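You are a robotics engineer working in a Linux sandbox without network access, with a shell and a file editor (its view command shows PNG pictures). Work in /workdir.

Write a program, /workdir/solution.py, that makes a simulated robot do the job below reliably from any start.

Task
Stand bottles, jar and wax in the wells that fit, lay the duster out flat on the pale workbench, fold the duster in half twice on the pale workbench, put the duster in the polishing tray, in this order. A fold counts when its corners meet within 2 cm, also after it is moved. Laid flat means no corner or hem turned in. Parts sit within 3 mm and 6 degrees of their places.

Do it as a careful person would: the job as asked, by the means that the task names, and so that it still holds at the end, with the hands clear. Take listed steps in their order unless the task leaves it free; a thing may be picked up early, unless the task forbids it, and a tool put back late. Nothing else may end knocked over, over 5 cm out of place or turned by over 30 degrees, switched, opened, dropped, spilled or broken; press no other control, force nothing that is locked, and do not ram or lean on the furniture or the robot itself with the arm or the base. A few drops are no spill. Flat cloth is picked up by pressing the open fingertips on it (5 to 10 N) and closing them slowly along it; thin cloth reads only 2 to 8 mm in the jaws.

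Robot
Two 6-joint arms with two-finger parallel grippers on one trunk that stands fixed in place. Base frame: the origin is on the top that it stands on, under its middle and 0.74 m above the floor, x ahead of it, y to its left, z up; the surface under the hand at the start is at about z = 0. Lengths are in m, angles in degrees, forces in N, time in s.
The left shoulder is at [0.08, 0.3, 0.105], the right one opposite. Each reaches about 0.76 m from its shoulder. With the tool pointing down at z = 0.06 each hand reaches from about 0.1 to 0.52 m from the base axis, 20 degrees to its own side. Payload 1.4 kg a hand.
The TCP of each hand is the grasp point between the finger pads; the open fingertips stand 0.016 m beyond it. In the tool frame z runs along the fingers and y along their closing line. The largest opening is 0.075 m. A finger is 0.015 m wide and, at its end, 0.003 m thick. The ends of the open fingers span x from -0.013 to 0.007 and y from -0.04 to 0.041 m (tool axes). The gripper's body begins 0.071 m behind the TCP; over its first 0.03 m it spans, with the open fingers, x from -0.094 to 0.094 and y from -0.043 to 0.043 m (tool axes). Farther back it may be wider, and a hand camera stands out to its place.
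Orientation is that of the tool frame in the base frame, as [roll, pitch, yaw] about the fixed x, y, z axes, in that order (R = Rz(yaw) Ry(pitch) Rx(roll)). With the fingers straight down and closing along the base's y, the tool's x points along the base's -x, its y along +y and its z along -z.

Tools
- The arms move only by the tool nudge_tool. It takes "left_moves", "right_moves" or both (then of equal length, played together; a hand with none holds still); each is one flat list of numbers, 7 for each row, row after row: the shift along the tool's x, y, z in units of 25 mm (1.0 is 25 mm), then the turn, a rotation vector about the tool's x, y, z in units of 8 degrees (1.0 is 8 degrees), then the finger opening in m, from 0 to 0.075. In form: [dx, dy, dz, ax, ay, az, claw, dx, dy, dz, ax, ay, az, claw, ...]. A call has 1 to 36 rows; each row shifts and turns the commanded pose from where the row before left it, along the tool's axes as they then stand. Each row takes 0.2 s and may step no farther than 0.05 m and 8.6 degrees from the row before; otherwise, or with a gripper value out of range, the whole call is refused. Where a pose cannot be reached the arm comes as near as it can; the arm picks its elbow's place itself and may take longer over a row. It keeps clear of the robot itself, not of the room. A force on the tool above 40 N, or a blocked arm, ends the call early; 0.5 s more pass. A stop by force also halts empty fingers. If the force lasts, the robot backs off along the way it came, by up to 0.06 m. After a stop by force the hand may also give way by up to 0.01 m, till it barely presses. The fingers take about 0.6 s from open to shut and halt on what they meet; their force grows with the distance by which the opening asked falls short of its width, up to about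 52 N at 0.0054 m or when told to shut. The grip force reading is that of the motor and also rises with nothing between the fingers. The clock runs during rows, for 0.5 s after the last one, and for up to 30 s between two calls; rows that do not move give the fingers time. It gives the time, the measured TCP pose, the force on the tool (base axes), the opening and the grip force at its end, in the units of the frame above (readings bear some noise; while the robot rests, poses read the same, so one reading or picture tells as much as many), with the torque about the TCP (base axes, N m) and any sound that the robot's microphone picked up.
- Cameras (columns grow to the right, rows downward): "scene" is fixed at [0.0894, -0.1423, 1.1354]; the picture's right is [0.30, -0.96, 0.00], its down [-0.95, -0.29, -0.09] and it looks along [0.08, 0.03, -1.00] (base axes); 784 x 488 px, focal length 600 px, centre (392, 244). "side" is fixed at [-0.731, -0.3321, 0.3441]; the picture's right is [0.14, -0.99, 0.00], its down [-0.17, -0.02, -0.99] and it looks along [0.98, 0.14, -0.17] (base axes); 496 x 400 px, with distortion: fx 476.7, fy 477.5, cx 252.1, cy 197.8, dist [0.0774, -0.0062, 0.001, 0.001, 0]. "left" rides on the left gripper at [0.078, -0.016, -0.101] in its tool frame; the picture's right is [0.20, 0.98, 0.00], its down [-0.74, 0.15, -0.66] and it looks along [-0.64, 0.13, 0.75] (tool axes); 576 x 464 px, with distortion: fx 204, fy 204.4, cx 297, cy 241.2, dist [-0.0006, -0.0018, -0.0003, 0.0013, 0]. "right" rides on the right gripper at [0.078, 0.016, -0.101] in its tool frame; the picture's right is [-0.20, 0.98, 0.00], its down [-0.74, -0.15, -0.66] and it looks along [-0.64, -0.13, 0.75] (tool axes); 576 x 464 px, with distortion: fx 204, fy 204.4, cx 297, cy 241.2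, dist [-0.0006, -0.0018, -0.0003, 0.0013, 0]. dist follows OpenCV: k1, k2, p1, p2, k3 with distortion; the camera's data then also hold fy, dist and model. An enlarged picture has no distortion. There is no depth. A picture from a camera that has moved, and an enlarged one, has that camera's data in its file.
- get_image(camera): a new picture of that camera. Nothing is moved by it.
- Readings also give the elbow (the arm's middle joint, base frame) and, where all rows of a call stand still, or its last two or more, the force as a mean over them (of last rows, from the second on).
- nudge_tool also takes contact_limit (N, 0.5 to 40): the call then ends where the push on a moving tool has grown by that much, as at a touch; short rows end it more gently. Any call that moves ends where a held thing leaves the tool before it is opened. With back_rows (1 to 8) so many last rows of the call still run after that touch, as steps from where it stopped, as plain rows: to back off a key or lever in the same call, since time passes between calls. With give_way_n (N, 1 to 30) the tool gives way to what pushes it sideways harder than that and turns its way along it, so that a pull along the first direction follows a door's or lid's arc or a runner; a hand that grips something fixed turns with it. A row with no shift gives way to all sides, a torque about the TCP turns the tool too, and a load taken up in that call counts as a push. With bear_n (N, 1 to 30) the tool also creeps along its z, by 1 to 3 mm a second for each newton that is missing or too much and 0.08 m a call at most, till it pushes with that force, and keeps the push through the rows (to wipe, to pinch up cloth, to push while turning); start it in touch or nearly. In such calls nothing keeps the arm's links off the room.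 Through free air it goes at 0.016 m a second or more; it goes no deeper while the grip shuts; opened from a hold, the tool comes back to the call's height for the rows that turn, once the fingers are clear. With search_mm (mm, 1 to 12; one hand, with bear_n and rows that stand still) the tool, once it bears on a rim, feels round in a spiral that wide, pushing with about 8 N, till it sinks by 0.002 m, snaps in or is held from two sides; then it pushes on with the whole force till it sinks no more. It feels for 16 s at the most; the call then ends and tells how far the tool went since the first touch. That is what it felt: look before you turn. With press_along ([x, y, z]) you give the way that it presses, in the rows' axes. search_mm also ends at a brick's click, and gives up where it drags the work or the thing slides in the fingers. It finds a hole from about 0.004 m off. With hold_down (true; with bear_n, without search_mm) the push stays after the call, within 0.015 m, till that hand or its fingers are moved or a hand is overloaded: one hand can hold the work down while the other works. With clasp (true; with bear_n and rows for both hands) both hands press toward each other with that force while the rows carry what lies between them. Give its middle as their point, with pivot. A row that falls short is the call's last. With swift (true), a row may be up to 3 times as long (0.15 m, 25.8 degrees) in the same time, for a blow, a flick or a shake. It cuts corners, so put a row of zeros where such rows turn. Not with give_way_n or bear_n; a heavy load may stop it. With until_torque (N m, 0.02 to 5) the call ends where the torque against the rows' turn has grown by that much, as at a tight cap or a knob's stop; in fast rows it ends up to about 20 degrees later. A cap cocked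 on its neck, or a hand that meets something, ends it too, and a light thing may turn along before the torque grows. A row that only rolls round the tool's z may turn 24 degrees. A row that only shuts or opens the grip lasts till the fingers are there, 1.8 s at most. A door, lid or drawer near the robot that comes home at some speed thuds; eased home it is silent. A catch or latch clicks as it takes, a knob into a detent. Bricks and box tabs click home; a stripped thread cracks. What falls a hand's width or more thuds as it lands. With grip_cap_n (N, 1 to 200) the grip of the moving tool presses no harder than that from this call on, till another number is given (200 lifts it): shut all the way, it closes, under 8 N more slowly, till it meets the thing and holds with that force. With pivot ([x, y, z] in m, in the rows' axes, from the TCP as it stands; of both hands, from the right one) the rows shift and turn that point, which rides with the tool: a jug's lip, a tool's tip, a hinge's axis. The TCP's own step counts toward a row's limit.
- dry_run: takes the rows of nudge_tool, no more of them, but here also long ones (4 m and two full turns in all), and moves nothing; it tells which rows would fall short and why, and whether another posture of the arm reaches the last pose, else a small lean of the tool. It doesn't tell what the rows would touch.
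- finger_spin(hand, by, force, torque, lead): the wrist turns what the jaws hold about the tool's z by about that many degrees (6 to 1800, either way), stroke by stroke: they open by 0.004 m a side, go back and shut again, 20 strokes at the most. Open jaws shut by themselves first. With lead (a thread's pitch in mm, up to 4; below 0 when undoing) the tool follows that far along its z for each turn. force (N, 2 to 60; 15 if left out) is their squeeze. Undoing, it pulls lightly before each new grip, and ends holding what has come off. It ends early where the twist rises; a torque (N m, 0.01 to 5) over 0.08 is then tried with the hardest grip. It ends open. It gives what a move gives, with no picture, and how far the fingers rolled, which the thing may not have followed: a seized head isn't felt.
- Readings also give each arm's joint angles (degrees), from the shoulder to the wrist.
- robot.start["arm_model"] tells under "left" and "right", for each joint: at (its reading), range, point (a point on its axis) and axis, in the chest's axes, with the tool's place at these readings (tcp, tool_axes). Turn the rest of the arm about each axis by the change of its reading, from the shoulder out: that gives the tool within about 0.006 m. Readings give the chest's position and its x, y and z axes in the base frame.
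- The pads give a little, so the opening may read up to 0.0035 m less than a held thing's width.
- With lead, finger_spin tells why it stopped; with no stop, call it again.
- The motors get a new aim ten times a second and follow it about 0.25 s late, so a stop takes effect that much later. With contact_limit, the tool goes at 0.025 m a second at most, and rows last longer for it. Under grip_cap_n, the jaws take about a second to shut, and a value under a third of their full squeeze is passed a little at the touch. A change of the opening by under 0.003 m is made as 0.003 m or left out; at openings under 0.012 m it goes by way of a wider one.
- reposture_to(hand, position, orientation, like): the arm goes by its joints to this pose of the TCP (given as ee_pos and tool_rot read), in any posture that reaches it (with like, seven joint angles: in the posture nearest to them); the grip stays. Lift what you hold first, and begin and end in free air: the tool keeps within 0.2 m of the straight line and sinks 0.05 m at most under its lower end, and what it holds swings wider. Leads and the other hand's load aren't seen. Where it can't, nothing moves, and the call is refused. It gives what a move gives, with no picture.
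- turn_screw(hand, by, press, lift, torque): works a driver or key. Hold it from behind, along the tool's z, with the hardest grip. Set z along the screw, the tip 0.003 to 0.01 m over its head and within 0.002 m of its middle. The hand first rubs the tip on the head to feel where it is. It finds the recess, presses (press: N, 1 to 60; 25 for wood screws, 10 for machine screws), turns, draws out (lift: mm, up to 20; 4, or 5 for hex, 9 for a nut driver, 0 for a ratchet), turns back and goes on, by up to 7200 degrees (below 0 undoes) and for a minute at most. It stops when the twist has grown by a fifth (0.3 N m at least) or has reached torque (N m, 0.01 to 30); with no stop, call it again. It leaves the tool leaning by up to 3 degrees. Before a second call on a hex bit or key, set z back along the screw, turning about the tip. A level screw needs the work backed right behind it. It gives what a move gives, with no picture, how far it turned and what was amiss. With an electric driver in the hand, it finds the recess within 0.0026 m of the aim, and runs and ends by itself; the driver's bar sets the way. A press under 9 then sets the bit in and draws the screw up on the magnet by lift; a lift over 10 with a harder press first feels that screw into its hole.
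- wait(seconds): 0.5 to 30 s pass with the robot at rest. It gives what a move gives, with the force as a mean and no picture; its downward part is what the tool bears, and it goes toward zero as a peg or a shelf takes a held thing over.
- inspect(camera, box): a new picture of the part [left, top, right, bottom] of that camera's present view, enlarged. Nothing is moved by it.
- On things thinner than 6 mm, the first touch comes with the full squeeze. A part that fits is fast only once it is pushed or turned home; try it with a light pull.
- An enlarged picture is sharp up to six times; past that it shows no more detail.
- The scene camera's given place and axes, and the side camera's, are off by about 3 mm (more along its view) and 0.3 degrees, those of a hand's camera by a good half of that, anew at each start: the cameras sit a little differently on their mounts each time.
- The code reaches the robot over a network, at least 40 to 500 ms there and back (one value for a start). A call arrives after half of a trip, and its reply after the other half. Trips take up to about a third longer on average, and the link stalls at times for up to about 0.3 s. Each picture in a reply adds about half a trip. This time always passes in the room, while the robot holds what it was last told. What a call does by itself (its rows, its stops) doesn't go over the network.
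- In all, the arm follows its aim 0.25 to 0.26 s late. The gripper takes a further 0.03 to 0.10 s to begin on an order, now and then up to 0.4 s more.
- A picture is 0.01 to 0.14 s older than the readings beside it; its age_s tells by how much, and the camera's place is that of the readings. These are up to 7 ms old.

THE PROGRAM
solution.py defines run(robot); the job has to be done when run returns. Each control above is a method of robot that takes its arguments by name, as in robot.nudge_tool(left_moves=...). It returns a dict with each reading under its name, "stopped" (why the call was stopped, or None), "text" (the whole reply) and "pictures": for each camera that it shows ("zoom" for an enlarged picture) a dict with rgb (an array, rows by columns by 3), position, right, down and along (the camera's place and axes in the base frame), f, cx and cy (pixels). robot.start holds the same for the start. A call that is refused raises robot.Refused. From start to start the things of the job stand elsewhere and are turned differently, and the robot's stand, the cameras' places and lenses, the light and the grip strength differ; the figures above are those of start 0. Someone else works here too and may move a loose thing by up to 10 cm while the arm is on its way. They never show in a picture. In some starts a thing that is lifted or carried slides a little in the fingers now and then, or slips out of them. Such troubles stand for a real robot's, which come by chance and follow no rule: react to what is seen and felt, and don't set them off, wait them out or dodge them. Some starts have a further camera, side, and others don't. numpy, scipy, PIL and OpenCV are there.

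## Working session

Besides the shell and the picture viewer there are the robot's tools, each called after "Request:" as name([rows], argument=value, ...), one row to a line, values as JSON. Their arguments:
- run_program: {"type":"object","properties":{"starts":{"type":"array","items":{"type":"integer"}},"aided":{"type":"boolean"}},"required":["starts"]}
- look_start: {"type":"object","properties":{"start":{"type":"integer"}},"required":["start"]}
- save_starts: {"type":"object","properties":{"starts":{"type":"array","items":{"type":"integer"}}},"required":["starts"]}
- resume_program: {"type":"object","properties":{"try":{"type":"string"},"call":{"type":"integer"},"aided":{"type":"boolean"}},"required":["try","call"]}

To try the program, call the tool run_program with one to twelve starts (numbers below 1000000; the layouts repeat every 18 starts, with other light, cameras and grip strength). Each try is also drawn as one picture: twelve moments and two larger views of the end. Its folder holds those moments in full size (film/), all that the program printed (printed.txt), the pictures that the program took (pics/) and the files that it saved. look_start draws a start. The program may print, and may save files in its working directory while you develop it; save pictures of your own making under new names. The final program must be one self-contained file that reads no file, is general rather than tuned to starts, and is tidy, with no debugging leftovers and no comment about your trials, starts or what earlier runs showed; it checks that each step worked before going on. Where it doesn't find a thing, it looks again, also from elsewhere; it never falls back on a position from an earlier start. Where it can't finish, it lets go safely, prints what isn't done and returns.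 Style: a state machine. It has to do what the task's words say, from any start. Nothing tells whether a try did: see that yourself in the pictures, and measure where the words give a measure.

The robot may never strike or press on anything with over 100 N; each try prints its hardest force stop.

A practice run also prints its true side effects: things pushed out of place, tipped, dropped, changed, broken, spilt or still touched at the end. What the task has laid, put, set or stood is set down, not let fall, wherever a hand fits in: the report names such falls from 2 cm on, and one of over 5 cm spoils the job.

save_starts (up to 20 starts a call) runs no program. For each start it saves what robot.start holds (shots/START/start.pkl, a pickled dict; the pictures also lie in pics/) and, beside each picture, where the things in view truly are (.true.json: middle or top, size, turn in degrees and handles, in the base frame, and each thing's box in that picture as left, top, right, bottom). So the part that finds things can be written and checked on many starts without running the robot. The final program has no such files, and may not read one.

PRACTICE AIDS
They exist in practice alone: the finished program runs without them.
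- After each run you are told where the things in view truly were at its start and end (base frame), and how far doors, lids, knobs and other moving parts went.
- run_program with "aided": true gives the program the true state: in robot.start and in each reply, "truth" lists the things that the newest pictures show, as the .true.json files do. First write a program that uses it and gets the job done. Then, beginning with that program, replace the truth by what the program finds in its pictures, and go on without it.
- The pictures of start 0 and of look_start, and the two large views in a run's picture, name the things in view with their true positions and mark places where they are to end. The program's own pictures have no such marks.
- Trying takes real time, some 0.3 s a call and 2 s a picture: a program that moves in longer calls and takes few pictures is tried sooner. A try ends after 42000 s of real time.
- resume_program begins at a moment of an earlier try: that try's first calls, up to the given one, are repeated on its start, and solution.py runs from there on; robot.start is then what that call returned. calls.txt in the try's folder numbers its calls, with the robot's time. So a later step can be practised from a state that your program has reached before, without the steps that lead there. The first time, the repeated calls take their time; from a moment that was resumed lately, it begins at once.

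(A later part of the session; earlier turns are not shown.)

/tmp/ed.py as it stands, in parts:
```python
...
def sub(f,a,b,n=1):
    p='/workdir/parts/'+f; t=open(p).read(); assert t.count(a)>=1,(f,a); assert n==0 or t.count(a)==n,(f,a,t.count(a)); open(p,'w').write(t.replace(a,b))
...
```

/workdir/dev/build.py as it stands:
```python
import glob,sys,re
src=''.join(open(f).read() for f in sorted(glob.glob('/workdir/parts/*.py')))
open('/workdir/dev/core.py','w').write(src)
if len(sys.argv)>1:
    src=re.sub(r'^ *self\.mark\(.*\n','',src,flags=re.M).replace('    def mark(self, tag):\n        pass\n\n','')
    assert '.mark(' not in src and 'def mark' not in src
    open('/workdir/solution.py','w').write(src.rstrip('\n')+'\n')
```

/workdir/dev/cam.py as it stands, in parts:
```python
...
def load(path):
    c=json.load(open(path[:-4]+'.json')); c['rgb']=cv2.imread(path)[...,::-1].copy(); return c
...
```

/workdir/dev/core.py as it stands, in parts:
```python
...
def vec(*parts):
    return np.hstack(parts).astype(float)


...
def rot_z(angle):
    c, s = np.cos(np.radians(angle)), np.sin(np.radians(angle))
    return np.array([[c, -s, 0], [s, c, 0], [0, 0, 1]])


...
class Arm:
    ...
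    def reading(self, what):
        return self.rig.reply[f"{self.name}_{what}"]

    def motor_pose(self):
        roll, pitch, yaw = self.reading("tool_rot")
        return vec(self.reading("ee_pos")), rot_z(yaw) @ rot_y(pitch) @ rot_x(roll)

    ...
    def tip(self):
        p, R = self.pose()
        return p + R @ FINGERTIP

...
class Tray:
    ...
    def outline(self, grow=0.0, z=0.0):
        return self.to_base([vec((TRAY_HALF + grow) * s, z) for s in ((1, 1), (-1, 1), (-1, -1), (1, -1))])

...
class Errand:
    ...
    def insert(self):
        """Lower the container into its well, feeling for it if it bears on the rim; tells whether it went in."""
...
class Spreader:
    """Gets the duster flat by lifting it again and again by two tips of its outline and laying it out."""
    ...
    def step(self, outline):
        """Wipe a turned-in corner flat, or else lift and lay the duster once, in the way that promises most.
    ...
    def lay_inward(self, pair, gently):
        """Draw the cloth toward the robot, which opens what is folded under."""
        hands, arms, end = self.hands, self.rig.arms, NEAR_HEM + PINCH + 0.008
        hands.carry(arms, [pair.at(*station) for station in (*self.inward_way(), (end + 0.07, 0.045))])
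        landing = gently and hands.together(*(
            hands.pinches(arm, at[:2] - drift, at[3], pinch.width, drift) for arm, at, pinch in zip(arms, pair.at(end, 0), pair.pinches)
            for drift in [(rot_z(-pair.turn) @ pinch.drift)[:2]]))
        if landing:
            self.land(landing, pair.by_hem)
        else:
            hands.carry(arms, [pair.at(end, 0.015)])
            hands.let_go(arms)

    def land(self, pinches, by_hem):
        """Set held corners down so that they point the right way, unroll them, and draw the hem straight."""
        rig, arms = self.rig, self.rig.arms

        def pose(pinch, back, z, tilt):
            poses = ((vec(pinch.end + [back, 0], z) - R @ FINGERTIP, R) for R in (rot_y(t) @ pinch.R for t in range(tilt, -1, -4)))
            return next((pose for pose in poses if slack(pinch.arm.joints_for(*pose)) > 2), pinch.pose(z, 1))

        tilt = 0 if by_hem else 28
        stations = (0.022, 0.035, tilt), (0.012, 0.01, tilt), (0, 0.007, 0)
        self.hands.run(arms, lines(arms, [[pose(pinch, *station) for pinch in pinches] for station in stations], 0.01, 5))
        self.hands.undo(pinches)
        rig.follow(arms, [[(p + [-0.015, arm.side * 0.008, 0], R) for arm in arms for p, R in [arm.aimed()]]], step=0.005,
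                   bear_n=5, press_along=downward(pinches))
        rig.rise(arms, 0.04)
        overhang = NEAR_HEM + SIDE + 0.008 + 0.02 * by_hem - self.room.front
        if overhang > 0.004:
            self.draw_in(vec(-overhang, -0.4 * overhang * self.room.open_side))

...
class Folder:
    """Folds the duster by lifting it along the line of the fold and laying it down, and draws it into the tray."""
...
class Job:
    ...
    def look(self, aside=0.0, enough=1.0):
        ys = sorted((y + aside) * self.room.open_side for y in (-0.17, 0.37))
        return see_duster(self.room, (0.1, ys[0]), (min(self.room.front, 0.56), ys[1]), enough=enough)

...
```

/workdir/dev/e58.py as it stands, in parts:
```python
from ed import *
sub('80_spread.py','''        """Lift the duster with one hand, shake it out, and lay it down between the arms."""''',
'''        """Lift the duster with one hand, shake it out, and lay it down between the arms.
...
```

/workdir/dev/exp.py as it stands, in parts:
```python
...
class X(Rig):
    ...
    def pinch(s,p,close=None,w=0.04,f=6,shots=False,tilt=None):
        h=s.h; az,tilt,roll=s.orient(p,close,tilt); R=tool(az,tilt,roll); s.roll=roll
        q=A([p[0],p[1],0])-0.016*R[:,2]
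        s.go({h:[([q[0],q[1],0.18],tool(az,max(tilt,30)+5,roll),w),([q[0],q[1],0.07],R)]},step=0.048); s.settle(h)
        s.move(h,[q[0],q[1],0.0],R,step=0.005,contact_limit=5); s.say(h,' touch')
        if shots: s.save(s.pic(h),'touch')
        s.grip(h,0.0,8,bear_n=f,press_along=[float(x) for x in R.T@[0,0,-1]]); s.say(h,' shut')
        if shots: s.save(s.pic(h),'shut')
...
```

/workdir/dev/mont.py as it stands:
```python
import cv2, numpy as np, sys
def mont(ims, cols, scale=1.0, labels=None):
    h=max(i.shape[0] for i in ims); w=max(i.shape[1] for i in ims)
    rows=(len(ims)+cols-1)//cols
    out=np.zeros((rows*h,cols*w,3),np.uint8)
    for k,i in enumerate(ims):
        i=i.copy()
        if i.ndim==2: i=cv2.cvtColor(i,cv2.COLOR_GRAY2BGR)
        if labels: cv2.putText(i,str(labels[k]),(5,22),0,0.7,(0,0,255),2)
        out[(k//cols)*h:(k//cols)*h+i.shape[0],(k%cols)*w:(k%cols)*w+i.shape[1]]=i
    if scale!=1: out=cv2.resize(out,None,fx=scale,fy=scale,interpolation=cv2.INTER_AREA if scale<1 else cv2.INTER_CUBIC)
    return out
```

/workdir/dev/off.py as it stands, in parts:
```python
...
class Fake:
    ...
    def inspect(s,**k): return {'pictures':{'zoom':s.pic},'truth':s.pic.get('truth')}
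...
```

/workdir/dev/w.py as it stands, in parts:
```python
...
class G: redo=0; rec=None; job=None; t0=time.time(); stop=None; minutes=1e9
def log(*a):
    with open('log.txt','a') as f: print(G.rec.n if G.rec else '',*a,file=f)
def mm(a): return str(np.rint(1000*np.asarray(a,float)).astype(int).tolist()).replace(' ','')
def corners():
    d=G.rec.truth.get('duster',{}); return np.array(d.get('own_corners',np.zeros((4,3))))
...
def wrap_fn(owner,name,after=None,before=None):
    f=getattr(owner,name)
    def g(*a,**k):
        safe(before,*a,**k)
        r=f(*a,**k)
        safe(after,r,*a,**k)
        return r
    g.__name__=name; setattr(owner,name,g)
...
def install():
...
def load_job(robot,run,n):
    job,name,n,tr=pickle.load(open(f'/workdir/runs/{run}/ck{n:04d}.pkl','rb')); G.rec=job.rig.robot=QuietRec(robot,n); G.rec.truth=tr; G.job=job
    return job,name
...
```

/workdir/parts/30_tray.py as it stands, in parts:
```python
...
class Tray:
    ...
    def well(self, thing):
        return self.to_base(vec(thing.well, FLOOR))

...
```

View /workdir/view/m.png

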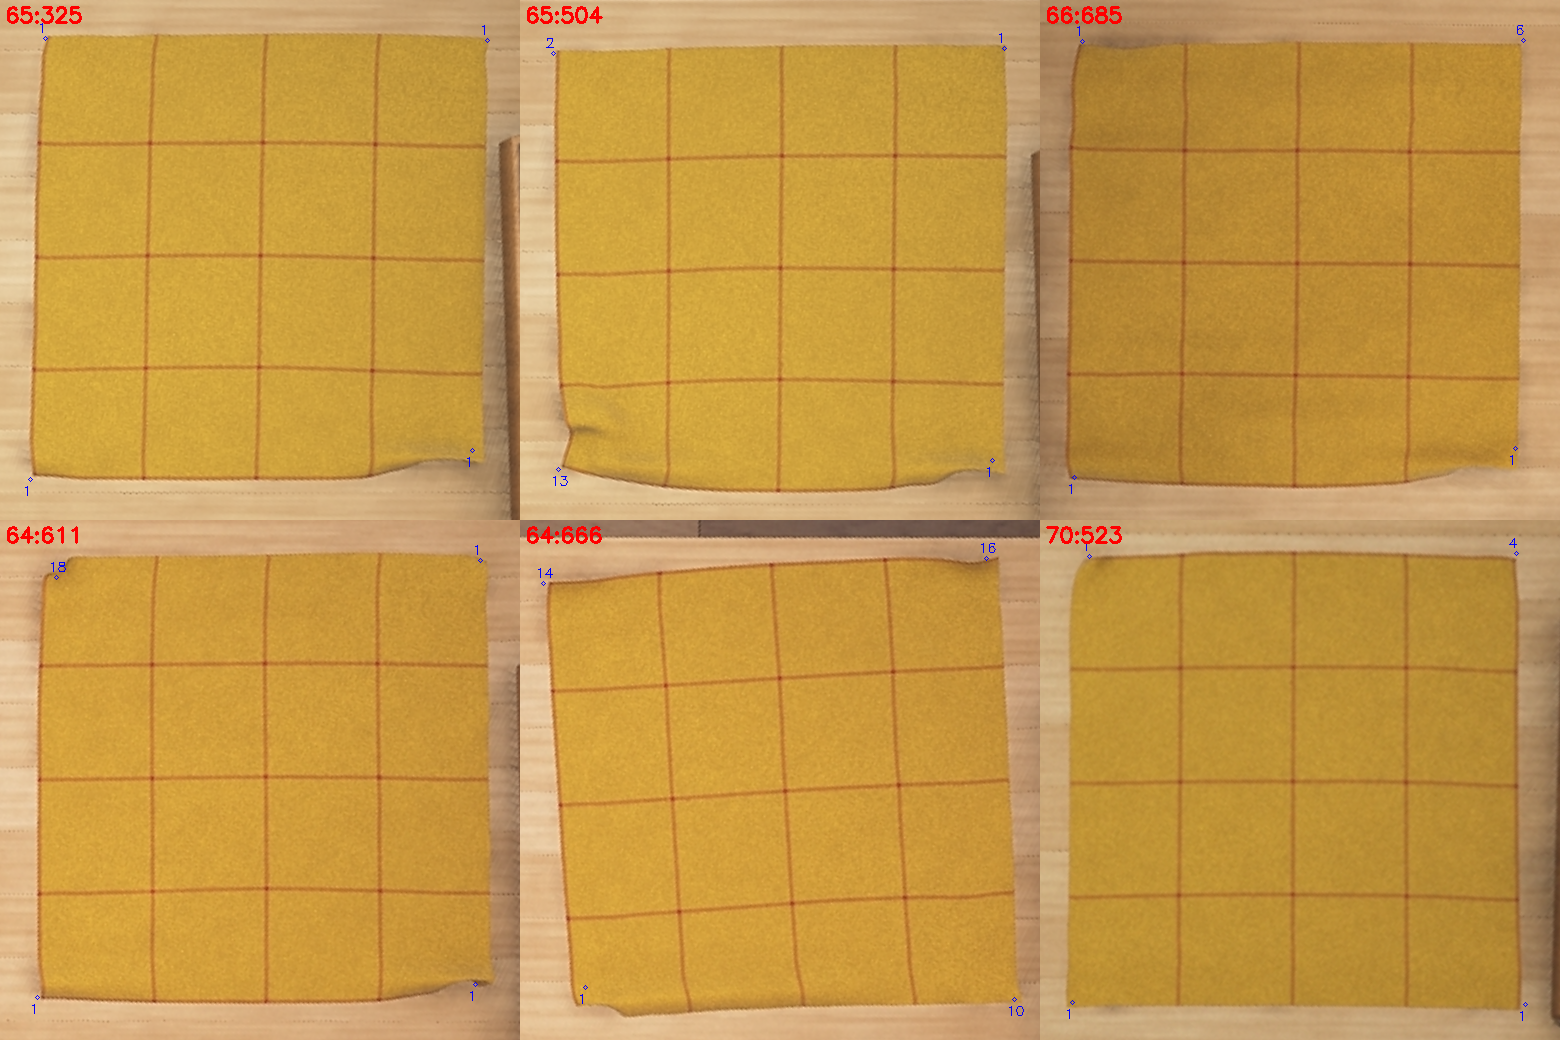

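```bash
cd /workdir && ls runs/149_start65 | grep -v -E "^(o|v)0" | head -60 | tr '\n' ' '; sed -n 298,328p runs/149_start65/calls.txt | cut -c1-110; ls runs/149_start65 | grep side | head -2; cat parts/20_arm.py | sed -n 100,275p
```

```text
calls.txt ck0005.pkl ck0087.pkl ck0114.pkl ck0143.pkl ck0169.pkl film.png log.txt printed.txt solution.py 298 553.4 s nudge_tool
299 556.2 s nudge_tool
300 561.3 s nudge_tool
301 561.5 s inspect
302 566.9 s nudge_tool
303 569.7 s nudge_tool
304 570.6 s nudge_tool
305 571.7 s nudge_tool
306 572.7 s nudge_tool
307 573.6 s nudge_tool
308 574.6 s nudge_tool
309 576.0 s nudge_tool
310 583.6 s nudge_tool
311 584.7 s nudge_tool
312 585.7 s nudge_tool
313 591.0 s nudge_tool
314 592.0 s nudge_tool
315 593.0 s nudge_tool
316 595.7 s nudge_tool
317 603.8 s nudge_tool
318 606.5 s nudge_tool
319 607.5 s nudge_tool
320 611.8 s nudge_tool
321 613.3 s nudge_tool
322 614.7 s nudge_tool
323 619.8 s nudge_tool
324 622.6 s nudge_tool
325 622.8 s inspect
326 628.2 s nudge_tool
327 631.0 s nudge_tool
328 632.2 s nudge_tool

    def tip(self):
        p, R = self.pose()
        return p + R @ FINGERTIP

    def raised(self, height):
        """The aimed pose with the fingertips higher, pitched outward if the arm needs that."""
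        p, R = self.aimed()
        tip, across = p + R @ FINGERTIP + height * UP, vec(toward(self.bearing(p) - 90), 0)
        poses = [(tip - axes @ FINGERTIP, axes) for axes in (rot(across * pitch) @ R for pitch in range(0, 31, 2))]
        return max(poses, key=lambda pose: min(slack(self.joints_for(*pose)), 2))

    def true_camera(self, cam, q, errors=None):
        """A picture of this hand's camera with the camera put where it truly was."""
        errors = self.errors if errors is None else errors
        p0, R0, _ = chain(self.axis, q)
        p, R = self.true_pose(q, errors)
        turn = R @ rot(errors[15:18]) @ R0.T
        offset = R0.T @ (cam["position"] - p0) + errors[12:15] / 1000
        return carried(cam, turn, p + R @ offset - turn @ cam["position"])

    def learn(self, cam, q, seen, covariance):
        """Add a measured place of the hand camera and fit the arm's errors to all so far."""
        bare = [{k: c[k] for k in ("position", "right", "down", "along")} for c in (cam, seen)]
        weight = np.linalg.inv(np.linalg.cholesky(covariance + np.diag([0.6] * 3 + [0.04] * 3)))
        self.sightings.append((bare[0], q, bare[1], weight))
        self.errors = least_squares(self.misfit, self.errors, loss="soft_l1", f_scale=2.0,
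                                    x_scale=ERROR_SPREAD).x

    def misfit(self, errors):
        parts = [errors / ERROR_SPREAD]
        for cam, q, seen, weight in self.sightings:
            model = self.true_camera(cam, q, errors)
            turn = sum(np.outer(model[k], seen[k]) for k in ("right", "down", "along"))
            parts.append(weight @ vec(1000 * (model["position"] - seen["position"]), rotvec(turn)))
        return np.concatenate(parts)

    def spheres(self, q, width):
        """Centres and radii of balls that enclose the arm; the fingers' ten come first."""
        p, R = self.true_pose(q)
        shoulder, elbow, wrist, hand = chain(self.axis, q)[2]
        crank = elbow + 0.06 * rot_z(q[0]) @ rot_y(q[1] + q[2] - 90)[:, 2]
        finger = [(-0.003, 0.002, 0.008, 0.008), (-0.012, 0.005, -0.012, 0.014), (-0.008, 0.01, -0.036, 0.015),
                  (-0.04, 0.01, -0.035, 0.016), (-0.078, 0.01, -0.05, 0.016)]
        balls = [(x, s * (width / 2 + y), z, r) for x, y, z, r in finger for s in (-1, 1)]
        balls += [(x, y, -0.08, 0.026) for x in (-0.02, -0.07) for y in (-0.02, 0.02)]
        balls += [(0.085, -0.016 * self.side, -0.105, 0.02), (0.035, 0, -0.115, 0.015), (-0.044, 0, -0.12, 0.035)]
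        balls = np.array(balls)
        motor = hand - 0.066 * rot_z(q[0]) @ rot_y(q[1:4].sum())[:, 0]
        links = [motor, hand, wrist, elbow, crank]
        links += [a + (b - a) * t for a, b in ((shoulder, elbow), (crank, wrist)) for t in (0.25, 0.5, 0.75)]
        return (np.vstack([p + balls[:, :3] @ R.T, links]),
                vec(balls[:, 3], 0.043, 0.045, 0.05, 0.055, 0.045, [0.04] * 6))

    def resting_spheres(self):
        if self.rest[0] is not self.aim:
            self.rest = self.aim, self.spheres(self.motor_joints(self.aim), OPEN)
        return self.rest[1]

    def sweep(self, q0, q1):
        """Joint angles, one set for each row, along a straight line in joint space."""
        poses = [chain(self.axis, q0 + (q1 - q0) * k / 8)[:2] for k in range(9)]
        longest = max(max(dist(a[0], b[0]) / 0.044, np.linalg.norm(rotvec(a[1].T @ b[1])) / 8)
                      for a, b in zip(poses, poses[1:]))
        count = int(max(1, np.ceil(8 * longest)))
        return [q0 + (q1 - q0) * k / count for k in range(1, count + 1)]

    def rows(self, path, widths):
        rows, (p0, R0) = [], self.aim
        for q, self.width in zip(path, widths):
            p1, R1, _ = chain(self.axis, q)
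            rows += vec(R0.T @ (p1 - p0) / 0.025, rotvec(R0.T @ R1) / 8, self.width).tolist()
            p0, R0 = p1, R1
        return rows

    def note_aim(self, path, options):
        """Keep track of the commanded pose, which a stop or a press leaves off the path's end."""
        text, (now, axes) = self.rig.reply["text"], self.motor_pose()
        p, R = chain(self.axis, path[-1])[:2]
        if "the measured one" in text:
            p, R = now, axes
        elif self.rig.reply["stopped"] or "search_mm" in options:
            p, R = now, min((chain(self.axis, q) for q in path), key=lambda pose: dist(pose[0], now))[1]
        elif "bear_n" in options:
            p = vec(p[:2], now[2])
        self.aim, self.fell_short = (p, R), f"{self.name} hand out of reach" in text and dist(p, now) > 0.015

    def play(self, path, width=None, **options):
        return self.rig.play([self], [path], width, **options)

    def follow(self, poses, **options):
        return self.rig.follow([self], [[pose] for pose in poses], **options)

    def shift(self, by, **options):
        return self.rig.shift([self], by, **options)

    def hold(self, width=None, rows=1, **options):
        return self.rig.hold([self], width, rows, **options)

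    def settle(self, p, R):
        self.rig.settle([self], [(p, R)])


def lines(arms, stations, step, turn):
    """For each arm the joint angles, row by row, along straight lines through its poses."""
    paths, last = [[] for _ in arms], [arm.aimed() for arm in arms]
    for poses in stations:
        moves = [(p1 - p0, rotvec(R0.T @ R1)) for (p0, R0), (p1, R1) in zip(last, poses)]
        count = int(np.ceil(max(max(np.linalg.norm(d) / step, np.linalg.norm(w) / turn, 1) for d, w in moves)))
        for arm, path, (p, R), (d, w) in zip(arms, paths, last, moves):
            path += [arm.joints_for(p + d * k / count, R @ rot(w * k / count)) for k in range(1, count + 1)]
        last = poses
    return paths


class Rig:
    """The robot's calls, with the last readings kept."""

    def __init__(self, robot):
        self.robot, self.reply = robot, robot.start
        self.scene = robot.start["pictures"]["scene"]
        self.arms = [Arm(self, "left"), Arm(self, "right")]

    def other(self, arm):
        return self.arms[arm is self.arms[0]]

    def play(self, arms, paths, width=None, **options):
        """Run joint paths of equal length together; gives why they were stopped, or None."""
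        if any(min(map(slack, path)) < min(slack(arm.motor_joints(arm.aim)), 0) - 2 for arm, path in zip(arms, paths)):
            raise Setback("a pose on the way is out of reach")
        widths = [np.broadcast_to(arm.width if width is None else width, len(paths[0])) for arm in arms]
        for first in range(0, len(paths[0]), 36):
            parts = [path[first:first + 36] for path in paths]
            moves = {f"{arm.name}_moves": arm.rows(part, w[first:]) for arm, part, w in zip(arms, parts, widths)}
            self.reply = self.robot.nudge_tool(**moves, **options)
            for arm, part in zip(arms, parts):
                arm.note_aim(part, options)
            if self.reply["stopped"]:
                return self.reply["stopped"]
        return "a hand fell short of its pose" if any(arm.fell_short for arm in arms) else None

    def follow(self, arms, stations, step=0.04, turn=7.5, **options):
        return self.play(arms, lines(arms, stations, step, turn), **options)

    def shift(self, arms, by, **options):
        return self.follow(arms, [[(p + by, R) for p, R in (arm.aimed() for arm in arms)]], **options)

    def rise(self, arms, height, **options):
        return self.follow(arms, [[arm.raised(height) for arm in arms]], step=0.015, **options)

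    def hold(self, arms, width=None, rows=1, **options):
        """Stand still, with a new opening if one is given."""
        return self.play(arms, [[arm.motor_joints(arm.aim)] * rows for arm in arms], width, **options)

    def settle(self, arms, poses, within=0.001):
        """Take out what the soft joints leave between the tools and their poses."""
        for _ in range(3):
            if all(dist(p, now) < within and np.linalg.norm(rotvec(axes.T @ R)) < 700 * within
                   for (p, R), (now, axes) in zip(poses, (arm.pose() for arm in arms))):
                break
            for arm in arms:
                arm.aim = arm.motor_pose()
            if self.follow(arms, [poses]):
                break

    def picture(self, camera):
        return self.robot.get_image(camera=camera)["pictures"][camera]

    def close_up(self, camera, view, points, pad=4):
        """An enlarged picture of the part of a view that holds the points."""
        size = np.array(view["rgb"].shape[1::-1])
        pixels = project(view, points)
        low = np.clip(pixels.min(0) - pad, 0, size - 24)
        high = np.clip(pixels.max(0) + pad, low + 24, size)
        return self.robot.inspect(camera=camera, box=[int(v) for v in (*low, *high)])["pictures"]["zoom"]
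```

```bash
cd /workdir; for d in runs/14[89]_start*; do echo -n "$d $(ls $d | grep ^ck | tail -1) "; done; grep -E "^(301|31[0-9]|32[0-5]) " runs/149_start65/log.txt | cut -c1-200; grep -E "slid" runs/149_start65/log.txt; sed -n 1,60p parts/40_room.py; sed -n 60,100p parts/20_arm.py
```

```text
runs/148_start44 ck0484.pkl runs/148_start45 ck0227.pkl runs/148_start54 ck0982.pkl runs/148_start55 ck0789.pkl runs/148_start56 ck0626.pkl runs/148_start57 ck0920.pkl runs/148_start58 ck0881.pkl runs/148_start59 ck0516.pkl runs/148_start60 ck0532.pkl runs/148_start61 ck0619.pkl runs/148_start64 ck0199.pkl runs/148_start65 ck0798.pkl runs/149_start55 ck0167.pkl runs/149_start56 ck0177.pkl runs/149_start57 ck0176.pkl runs/149_start58 ck0214.pkl runs/149_start64 ck0116.pkl runs/149_start65 ck0169.pkl runs/149_start66 ck0170.pkl runs/149_start67 ck0172.pkl runs/149_start68 ck0173.pkl runs/149_start69 ck0005.pkl runs/149_start70 ck0213.pkl runs/149_start71 ck0005.pkl 301 see [[325,214,1],[314,-133,1],[527,-142,3],[527,196,3]] 0.65 top 0.02 share 0.63 [228,353,224,345] stray 7 [6,11,2,2] whole 1 [347, 409, 202, 213, 391, 337]
301 take HEM [('l', '[340,200]', -91, 0, 'c0:20'), ('r', '[331,-116]', 88, 0, 'c1:23')]
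310   stroked [0.0019, 0.0019] ['[357,202,-2]', '[346,-119,-2]']
312   widths [0.0019, 0.0019]
316   inward True span 0.324 turn -1
318   undo [0.0019, 0.0019]
322 == spread_duster t=615 wall 1187 cpu 29
325 see [[173,202,1],[196,-146,1],[519,-158,1],[521,190,1]] 0.98 top 0.016 share 0.97 [350,350,348,355] stray 15 [2,2,4,7] whole 1 [348, 499, 348, 323, 467, 348]
325 take HEM [('l', '[188,185]', -88, 0, 'c0:22'), ('r', '[199,-139]', 91, 0, 'c1:7')]
187 slid [285,-292] 272 front 0.558
# ------------------------------------------------------------------- the room

RAISED = [(-35, 75, 60), (-10, 70, 70), (-25, 105, 70), (-10, 35, 65), (20, 45, 70), (-25, 55, 65)]
BACK_LIMIT, FRONT_LIMIT, SIDE_LIMIT, CLUTTER_TOP, OVERHEAD = -0.17, 0.72, 0.43, 0.28, 0.9


def yellower_than_wood(rgb, bench):
    """How much yellower each cell is than the wood among the bench's cells: cloth is more so, grey things are less."""
    yellow, wood = tints(rgb, 0.7)[2], 0.3
    for window in (0.2, 0.1):
        wood = np.median(np.append(yellow[bench & (abs(yellow - wood) < window)], wood))
    return yellow - wood


def prism_gap(level_gap, z, top):
    return np.hypot(level_gap, np.maximum(z - top, 0))


def ball_gap(ours, theirs):
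    return float((np.linalg.norm(ours[0][:, None] - theirs[0], axis=2) - ours[1][:, None] - theirs[1]).min())


class Room:
    """What the arms must keep clear of, and the ways round it."""

    def __init__(self, rig, tray):
        self.rig, self.tray = rig, tray
        self.grid = Grid([-0.25, -1.0], [0.8, 1.0], 0.005)
        self.bare, self.overseen = np.zeros((2, *self.grid.shape), bool)
        self.clutter_gap = np.ones(self.grid.shape)
        self.front, self.open_side = FRONT_LIMIT, 0
        self.random = np.random.default_rng(0)

    def survey(self, cam):
        """Note what a picture shows of the bench: its bare parts, its front edge and the clutter at its sides."""
        rgb, seen = self.grid.picture(cam)
        x, y = np.moveaxis(self.grid.places(), -1, 0)
        seen &= np.hypot(x - cam["position"][0], y - cam["position"][1]) < 2.2 * cam["position"][2]
        bench = seen & (self.bare if self.bare.any() else x < 0.45)
        if bench.sum() < 1000:
            return
        bare = ndimage.binary_opening(seen & (yellower_than_wood(rgb, bench) > -0.085), iterations=2)
        overhead = cam["position"][2] > OVERHEAD
        self.overseen |= seen & overhead
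        self.bare |= bare & (overhead | ~self.overseen | (abs(y) > SIDE_LIMIT))
        shares = self.bare[:, abs(y[0]) < SIDE_LIMIT].mean(1)
        self.front = float(x[(x[:, 0] > 0.4) & (shares < 0.3) | (x[:, 0] > FRONT_LIMIT), 0][0]) - 0.012
        clutter = ~self.bare & (abs(y) > SIDE_LIMIT + 0.07) & (x < self.front - 0.03)
        self.clutter_gap = ndimage.distance_transform_edt(~ndimage.binary_opening(clutter)) * self.grid.cell

    def clearance(self, arm, q, width=OPEN, touching=False, spare=None, others=True):
        """Least gap between an arm and its surroundings; touching fingers may be at bench or tray."""
        centres, radii = arm.spheres(q, width)
        x, y, z = centres.T
        low = np.minimum(z, prism_gap(self.tray.gap(centres), z, RIM_TOP))
        low[:4] += touching
        gaps = [low, x - BACK_LIMIT, FRONT_LIMIT - x, np.hypot(x, y) - 0.045,
                prism_gap(self.grid.read(self.clutter_gap, centres), z, CLUTTER_TOP)]
        gaps += [SIDE_LIMIT - side * y for side in (1, -1) if side != self.open_side]
        gaps += [prism_gap(np.maximum(np.hypot(x - t.foot[0], y - t.foot[1]) - t.radius, 0), z, t.foot[2] + t.height)
        self.camera = carried(rig.reply["pictures"][name], R.T, -R.T @ p)
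        self.rest = None, None

    def reading(self, what):
        return self.rig.reply[f"{self.name}_{what}"]

    def motor_pose(self):
        roll, pitch, yaw = self.reading("tool_rot")
        return vec(self.reading("ee_pos")), rot_z(yaw) @ rot_y(pitch) @ rot_x(roll)

    def motor_joints(self, pose=None):
        return solve_chain(self.axis, *(pose or self.motor_pose()))

    def bearing(self, place):
        return heading(np.asarray(place)[:2] - self.axis[:2])

    def radius(self, place):
        return dist(np.asarray(place)[:2], self.axis[:2])

    @staticmethod
    def joint_errors(q, errors):
        lever = FOREARM * np.sin(np.radians(q[1] + q[2] - FOREARM_BEND)) + 0.1 * np.sin(np.radians(q[1:4].sum()))
        return errors[:6] + vec(0, 0, errors[11] * (lever - 0.25), 0, 0, 0)

    def true_pose(self, q, errors=None):
        errors = self.errors if errors is None else errors
        p, R, _ = chain(self.axis, q + self.joint_errors(q, errors))
        tilt = rot(vec(errors[9:11], 0))
        return self.axis + tilt @ (p - self.axis) + errors[6:9] / 1000, tilt @ R

    def joints_for(self, p, R):
        untilt = rot(vec(-self.errors[9:11], 0))
        q = solve_chain(self.axis, self.axis + untilt @ (p - self.errors[6:9] / 1000 - self.axis), untilt @ R)
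        return q - self.joint_errors(q, self.errors)

    def pose(self):
        return self.true_pose(self.motor_joints())

    def aimed(self):
        return self.true_pose(self.motor_joints(self.aim))
```

```bash
cd /workdir
cat > dev/k1.py <<'EOF'
"""watch a hem landing (149_start65/301)"""
from w import *
import w
def setup(robot,n):
    job,_=load_job(robot,'149_start65',169); G.rec.n=n; install(); rig=job.rig; rig.reply=robot.start
    t=job.tray; t.middle=vec(0.285,-0.292); t.yaw=272.0
    for c in t.containers: c.foot=t.well(c)
    job.room.open_side=1; job.room.front=0.558; job.spreader,job.folder=Spreader(job.hands),Folder(job.hands)
    for a in rig.arms: a.aim=a.motor_pose(); a.width=a.reading('width'); a.holding=False
    return job
def peek(rig,tag):
    for a in rig.arms: G.rec.inspect(camera=a.name,box=[227,160,367,280])
    log('  peek',tag,[mm(a.tip()) for a in rig.arms],mm(corners()))
def watch(job):
    rig=job.rig
    wrap_fn(Hands,'clamp',lambda *a:peek(rig,'taken'))
    wrap_fn(Spreader,'land',lambda *a:peek(rig,'left'),lambda *a:peek(rig,'before'))
    wrap_fn(Hands,'undo',lambda *a:peek(rig,'opened'),lambda *a:peek(rig,'down'))
EOF
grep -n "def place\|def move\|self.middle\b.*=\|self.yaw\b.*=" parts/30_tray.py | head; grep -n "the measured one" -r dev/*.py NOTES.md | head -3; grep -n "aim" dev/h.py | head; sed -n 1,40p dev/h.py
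```

```text
108:        self.middle, self.yaw = None, 0.0
120:        self.middle, self.yaw = place[:2], place[2]
dev/core.py:341:        if "the measured one" in text:
"""dev harness: counting wrapper, checkpoints, picture dumps"""
import sys,pickle,json,glob,os,time; sys.path.insert(0,'/workdir/dev')
import numpy as np, cv2
np.set_printoptions(precision=3,suppress=True,linewidth=170)
class Rec:
    def __init__(s,robot,n=0,save=True):
        s.r=robot; s.n=n; s.start=robot.start; s.Refused=robot.Refused; s.truth={}; s.save=save; s.clock=0; s.readings=None; s.note(robot.start)
    def note(s,rep):
        for t in rep.get('truth') or []:
            if t['name'] not in s.truth or ('centre' in t)==('centre' in s.truth[t['name']]): s.truth[t['name']]=t
        s.clock=rep.get('clock',getattr(s,'clock',0))
    def __getattr__(s,name):
        if name.startswith('__'): raise AttributeError(name)
        def call(**k):
            rep=getattr(s.r,name)(**k); s.n+=1; s.note(rep); s.last=rep
            if s.save and name in('get_image','inspect'):
                c=list(rep['pictures'].values())[0]; f=f"v{s.n:04d}_{k['camera']}{'z' if name=='inspect' else ''}"
                cv2.imwrite(f+'.png',c['rgb'][...,::-1])
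                json.dump({**{a:(b.tolist() if hasattr(b,'tolist') else b) for a,b in c.items() if a!='rgb'},'truth':rep.get('truth'),'r':getattr(s,'readings',None)},open(f+'.json','w'))
            if name in('nudge_tool','wait'):
                odd=[l for l in rep['text'].split('\n') if l.strip() and not l.startswith(('clock','left_','right_','chest','left joints','right joints','stops so far'))]
                if odd: print(f'   !{s.n}',' | '.join(odd)[:330])
            if name in('nudge_tool','wait'): s.readings={a:b for a,b in rep.items() if a.startswith(('left','right'))}
            return rep
        return call
def checkpoint(rig,obj,tag=''):
    rec=rig.robot; rig.robot=None
    pickle.dump((rig,obj,rec.n,rec.truth),open(f'ck{rec.n:04d}.pkl','wb')); rig.robot=rec; print('CK',rec.n,tag,'t=%.0f'%rec.clock)
def restore(robot,run,n):
    rig,obj,n,tr=pickle.load(open(f'/workdir/runs/{run}/ck{n:04d}.pkl','rb')); rig.robot=Rec(robot,n); rig.robot.truth=tr; return rig,obj
def load(f):
    c=json.load(open(f[:-4]+'.json')); c['rgb']=cv2.imread(f)[...,::-1].copy()
    for k in('position','right','down','along'): c[k]=np.array(c[k])
    return c
```

```bash
cd /workdir && sed -n 104,135p parts/30_tray.py; cat > solution.py <<'EOF'
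import sys; sys.path.insert(0,'/workdir/dev')
from k1 import *
def run(robot):
    job=setup(robot,300); watch(job); job.spreader.laid_outward=True
    job.spreader.step(job.look()); job.look()
EOF
```

```text
    """The tray's place, the outline of cloth in it, and the model of its edges, which also serves to locate cameras."""

    def __init__(self, containers):
        self.containers = containers
        self.middle, self.yaw = None, 0.0
        self.cloth = np.ones((1, 2))

    def to_base(self, local):
        return np.asarray(local) @ rot_z(self.yaw).T + vec(self.middle, 0)

    def to_local(self, points):
        return (np.asarray(points) - vec(self.middle, 0)) @ rot_z(self.yaw)

    def put(self, place):
        """Note a new place (x, y, yaw); what stands in the tray goes along."""
        things = [(t, self.to_local(t.foot)) for t in self.containers if t.foot is not None]
        self.middle, self.yaw = place[:2], place[2]
        for thing, local in things:
            thing.foot = self.to_base(local)

    def outline(self, grow=0.0, z=0.0):
        return self.to_base([vec((TRAY_HALF + grow) * s, z) for s in ((1, 1), (-1, 1), (-1, -1), (1, -1))])

    def well(self, thing):
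        return self.to_base(vec(thing.well, FLOOR))

    def seated(self, thing):
        return dist(thing.foot, self.well(thing)) < 0.003

    def gap(self, places):
        """Level distance of places from the tray's outside."""
        local = (np.asarray(places)[..., :2] - self.middle) @ rot_z(self.yaw)[:2, :2]
```

```bash
cd /workdir && cat > /tmp/chk.py <<'EOF'
import sys; sys.path.insert(0,'/workdir/dev')
from k1 import *
class R:
    start=pickle.load(open(sorted(glob.glob('/workdir/shots/*/start.pkl'))[0],'rb')); Refused=Exception
os.chdir('/tmp'); job=setup(R,300); watch(job); print(job.tray.outline()[:2],[c.foot for c in job.tray.containers])
EOF
dev/py /tmp/chk.py; grep -B12 "closed corner is not" runs/149_start68/log.txt | grep -E "shut|XX" | cut -c1-220;  grep -B12 "closed corner is not" runs/149_start70/log.txt | grep -E "shut|XX" | cut -c1-220
```

```text
[[ 0.449 -0.406  0.   ]
 [ 0.441 -0.166  0.   ]] [array([ 0.398, -0.203,  0.006]), array([ 0.402, -0.318,  0.006]), array([ 0.404, -0.377,  0.006]), array([ 0.4  , -0.258,  0.006])]
495     shut [0.075, 0.0021] [337,102,42] [[343,427,6],[342,84,52],[353,79,54],[342,421,1]] tool [[-4,-1,-20],[-15,-1,-26]] d 12 351
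505   XX Setback("the strip's closed corner is not to be seen") < closed_corner < take_end < fold_strip < fold_again
543     shut [0.0747, 0.0021] [354,81,43] [[347,409,6],[352,64,53],[366,62,53],[345,404,1]] tool [[3,0,-20],[-11,-1,-23]] d 14 350
554   XX Setback("the strip's closed corner is not to be seen") < closed_corner < take_end < fold_strip < fold_again
596     shut [0.075, 0.0021] [332,94,43] [[349,417,6],[316,83,49],[337,71,55],[347,412,1]] tool [[15,0,-12],[-6,-1,-26]] d 25 349
606   XX Setback("the strip's closed corner is not to be seen") < closed_corner < take_end < fold_strip < fold_again
638     shut [0.075, 0.0021] [337,79,42] [[353,399,6],[322,65,49],[344,53,55],[351,395,1]] tool [[15,-1,-16],[-7,-1,-30]] d 26 349
649   XX Setback("the strip's closed corner is not to be seen") < closed_corner < take_end < fold_strip < fold_again
884     shut [0.0746, 0.002] [312,85,43] [[348,409,11],[346,407,9],[337,60,55],[334,62,55]] tool [[-23,0,-25],[-26,-1,-26]] d 4 351
894   XX Setback("the strip's closed corner is not to be seen") < closed_corner < take_end < fold_strip < fold_again
```

Request:
resume_program(try="149_start65", call=300, aided=true)

```text
start 65: the program ran to its end; ended at 627 s after 35 calls; force stops 0; side effects: none; picture: runs/150_start65/film.png
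truly, at the start (base frame, m): polishing tray middle [0.284, 0.064, 0.014], turned -107.0 degrees; shellac bottle middle [0.282, 0.007, 0.054], turned -107.0 degrees; oil bottle middle [0.208, 0.14, 0.046], turned -107.0 degrees; pumice jar middle [0.19, 0.046, 0.034], turned -107.0 degrees; wax stick middle [0.302, 0.106, 0.044], turned -107.0 degrees; duster middle [0.179, 0.561, 0.021], its own corners [[0.237, 0.445, 0.001], [0.134, 0.538, 0.001], [0.219, 0.629, 0.026], [0.163, 0.622, 0.055]], 21% lying open; pale workbench top [0.16, 0.295, 0.0], turned -90.0 degrees; polishing tray top [0.249, 0.075, 0.006], turned -107.0 degrees; yellow plug middle [0.385, 0.703, 0.007], turned 90.0 degrees
truly, at the end (base frame, m): polishing tray middle [0.282, -0.291, 0.014], turned -88.0 degrees; shellac bottle middle [0.396, -0.202, 0.054], turned -72.0 degrees; oil bottle middle [0.398, -0.256, 0.046], turned -73.0 degrees; pumice jar middle [0.4, -0.316, 0.034], turned -75.0 degrees; wax stick middle [0.402, -0.376, 0.044], turned -81.0 degrees; duster middle [0.35, 0.027, 0.001], its own corners [[0.175, 0.201, 0.001], [0.178, -0.148, 0.001], [0.525, -0.149, 0.001], [0.523, 0.198, 0.001]], 98% lying open; pale workbench top [0.16, 0.295, 0.0], turned -90.0 degrees; polishing tray top [0.246, -0.292, 0.006], turned -88.0 degrees; yellow plug middle [0.385, 0.703, 0.007], turned 90.0 degrees; wiring chart middle [0.001, 0.865, 0.133], turned 90.0 degrees
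```

```bash
cd /workdir; cat dev/om.py; ls runs/149_start68/v050* runs/149_start70/v089* | grep png; python3 dev/om.py 149 4 330 68:v504,v505,v553,v554,v605,v606 70:v893,v894
```

```text
"""montage of named pictures: run s:pattern ..."""
import sys,glob,os; sys.path.insert(0,'/workdir/dev')
from mont import *
run,cols,h=sys.argv[1],int(sys.argv[2]),int(sys.argv[3]); fs=[];labs=[]
for a in sys.argv[4:]:
    s,ps=a.split(':')
    for p in ps.split(','):
        if '-' in p:
            k=p[0]; lo,hi=map(int,p[1:].split('-')); got=[f for f in sorted(glob.glob(f'/workdir/runs/{run}_start{s}/{k}*.png')) if lo<=int(os.path.basename(f)[1:5])<=hi]
        else: got=sorted(glob.glob(f'/workdir/runs/{run}_start{s}/{p[0]}{int(p[1:]):04d}*.png'))
        fs+=got; labs+=[s+':'+os.path.basename(f)[:-4] for f in got]
ims=[cv2.imread(f) for f in fs]; ims=[cv2.resize(i,(int(i.shape[1]*h/i.shape[0]),h),interpolation=cv2.INTER_AREA) for i in ims]
cv2.imwrite('/workdir/view/m.png',mont(ims,cols,1,labs)); print(len(fs))
runs/149_start68/v0504_left.png
runs/149_start68/v0505_scenez.png
runs/149_start70/v0893_left.png
runs/149_start70/v0894_scenez.png
runs/149_start70/v0899_scenez.png
8
```

View /workdir/view/m.png

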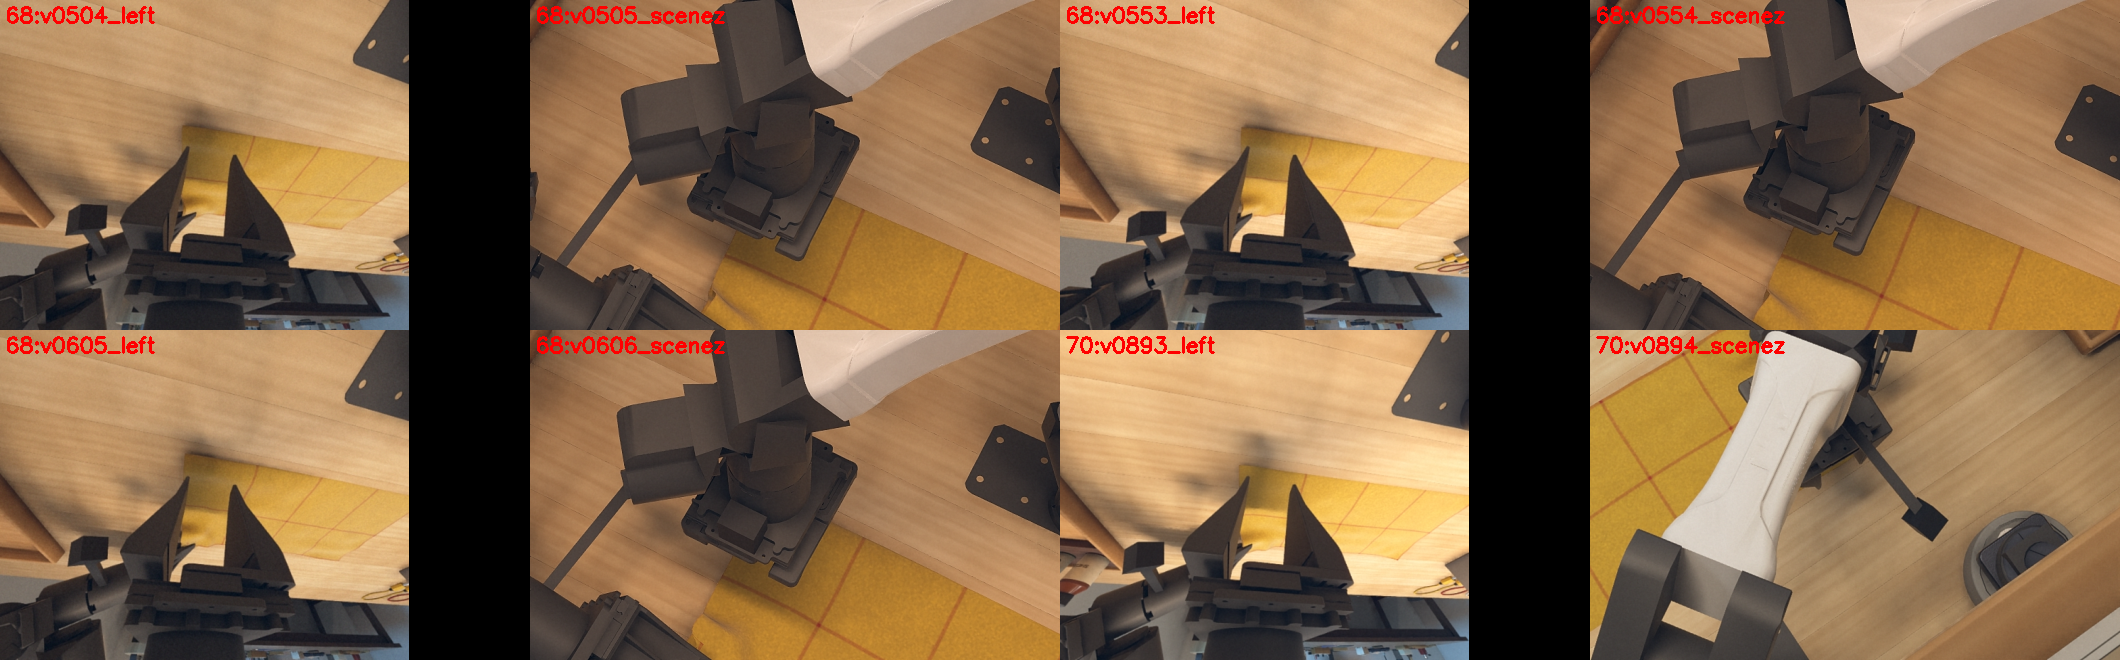

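```bash
cd /workdir && grep -E "peek|take|inward" runs/150_start65/log.txt | cut -c1-200; cat > dev/pk.py <<'EOF'
import sys,glob,os; sys.path.insert(0,'/workdir/dev')
from mont import *
fs=[f for r in sys.argv[1:] for a in('left','right') for f in sorted(glob.glob(f'/workdir/runs/{r}_start*/v*_{a}z.png'))[:5]]
ims=[cv2.resize(cv2.imread(f),(315,270),interpolation=cv2.INTER_AREA) for f in fs]
cv2.imwrite('/workdir/view/m2.png',mont(ims,5,1,[os.path.basename(f)[2:-5] for f in fs]))
EOF
python3 dev/pk.py 150
```

```text
301 take HEM [('l', '[340,200]', -91, 0, 'c0:20'), ('r', '[331,-116]', 88, 0, 'c1:23')]
313   peek taken ['[360,199,8]', '[352,-115,7]'] [[357,212,9],[349,-132,8],[519,-144,3],[526,196,3]]
317   inward True span 0.323 turn -1
321   peek before ['[274,191,41]', '[276,-130,40]'] [[271,205,42],[274,-147,41],[576,-148,-14],[579,199,-8]]
324   peek down ['[204,190,3]', '[206,-131,3]'] [[202,204,4],[205,-149,3],[525,-149,1],[523,198,1]]
328   peek opened ['[198,191,0]', '[196,-132,0]'] [[181,202,1],[202,-149,1],[525,-149,1],[523,198,1]]
332   peek left ['[169,200,38]', '[170,-141,39]'] [[175,201,1],[178,-148,1],[525,-149,1],[523,198,1]]
```

View /workdir/view/m2.png

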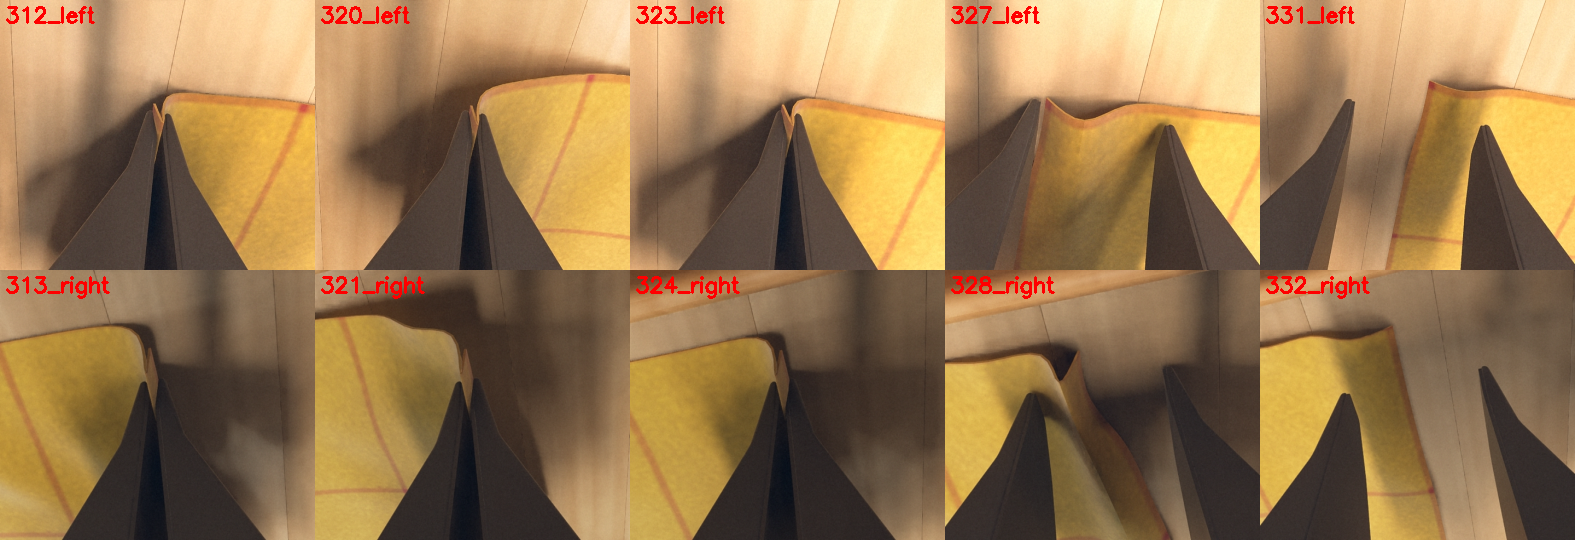

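```bash
cd /workdir && cp -r parts parts_old24 && cd dev && cat > e59.py <<'EOF'
from ed import *
f='80_spread'
sub(f,"for drift in [(rot_z(-pair.turn) @ pinch.drift)[:2]]))","for drift in [(rot_z(-pair.turn) @ pinch.drift)[:2] * (not pair.by_hem)]))")
sub(f,"(p + [-0.015, arm.side * 0.008, 0], R)","(p + [-0.015 - 0.02 * by_hem, arm.side * 0.008, 0], R)")
EOF
cat ed.py; python3 e59.py; cd ..; python3 dev/build.py; cat > solution.py <<'EOF'
import sys; sys.path.insert(0,'/workdir/dev')
from k1 import *
def run(robot):
    job=setup(robot,300); rig=job.rig
    wrap_fn(Spreader,'land',lambda *a:peek(rig,'left')); wrap_fn(Hands,'undo',lambda *a:peek(rig,'opened'))
    Spreader.corner_wipe=lambda *a:None
    for k in range(4):
        job.spreader.laid_outward=True; job.spreader.stalls=-1; job.spreader.share=0
        job.spreader.step(job.look())
    job.look()
EOF
diff -r parts parts_old24
```

```text
import re
def sub(f,a,b,n=1):
    p='/workdir/parts/'+f; t=open(p).read(); assert t.count(a)>=1,(f,a); assert n==0 or t.count(a)==n,(f,a,t.count(a)); open(p,'w').write(t.replace(a,b))
def between(f,a,b,new):
    p='/workdir/parts/'+f; t=open(p).read(); i=t.index(a); j=t.index(b,i+1) if b else len(t); open(p,'w').write(t[:i]+new+t[j:])Traceback (most recent call last):
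  File "/workdir/dev/e59.py", line 3, in <module>
    sub(f,"for drift in [(rot_z(-pair.turn) @ pinch.drift)[:2]]))","for drift in [(rot_z(-pair.turn) @ pinch.drift)[:2] * (not pair.by_hem)]))")
    ~~~^^^^^^^^^^^^^^^^^^^^^^^^^^^^^^^^^^^^^^^^^^^^^^^^^^^^^^^^^^^^^^^^^^^^^^^^^^^^^^^^^^^^^^^^^^^^^^^^^^^^^^^^^^^^^^^^^^^^^^^^^^^^^^^^^^^^^^^^^
  File "/workdir/dev/ed.py", line 3, in sub
    p='/workdir/parts/'+f; t=open(p).read(); assert t.count(a)>=1,(f,a); assert n==0 or t.count(a)==n,(f,a,t.count(a)); open(p,'w').write(t.replace(a,b))
                             ~~~~^^^
FileNotFoundError: [Errno 2] No such file or directory: '/workdir/parts/80_spread'
```

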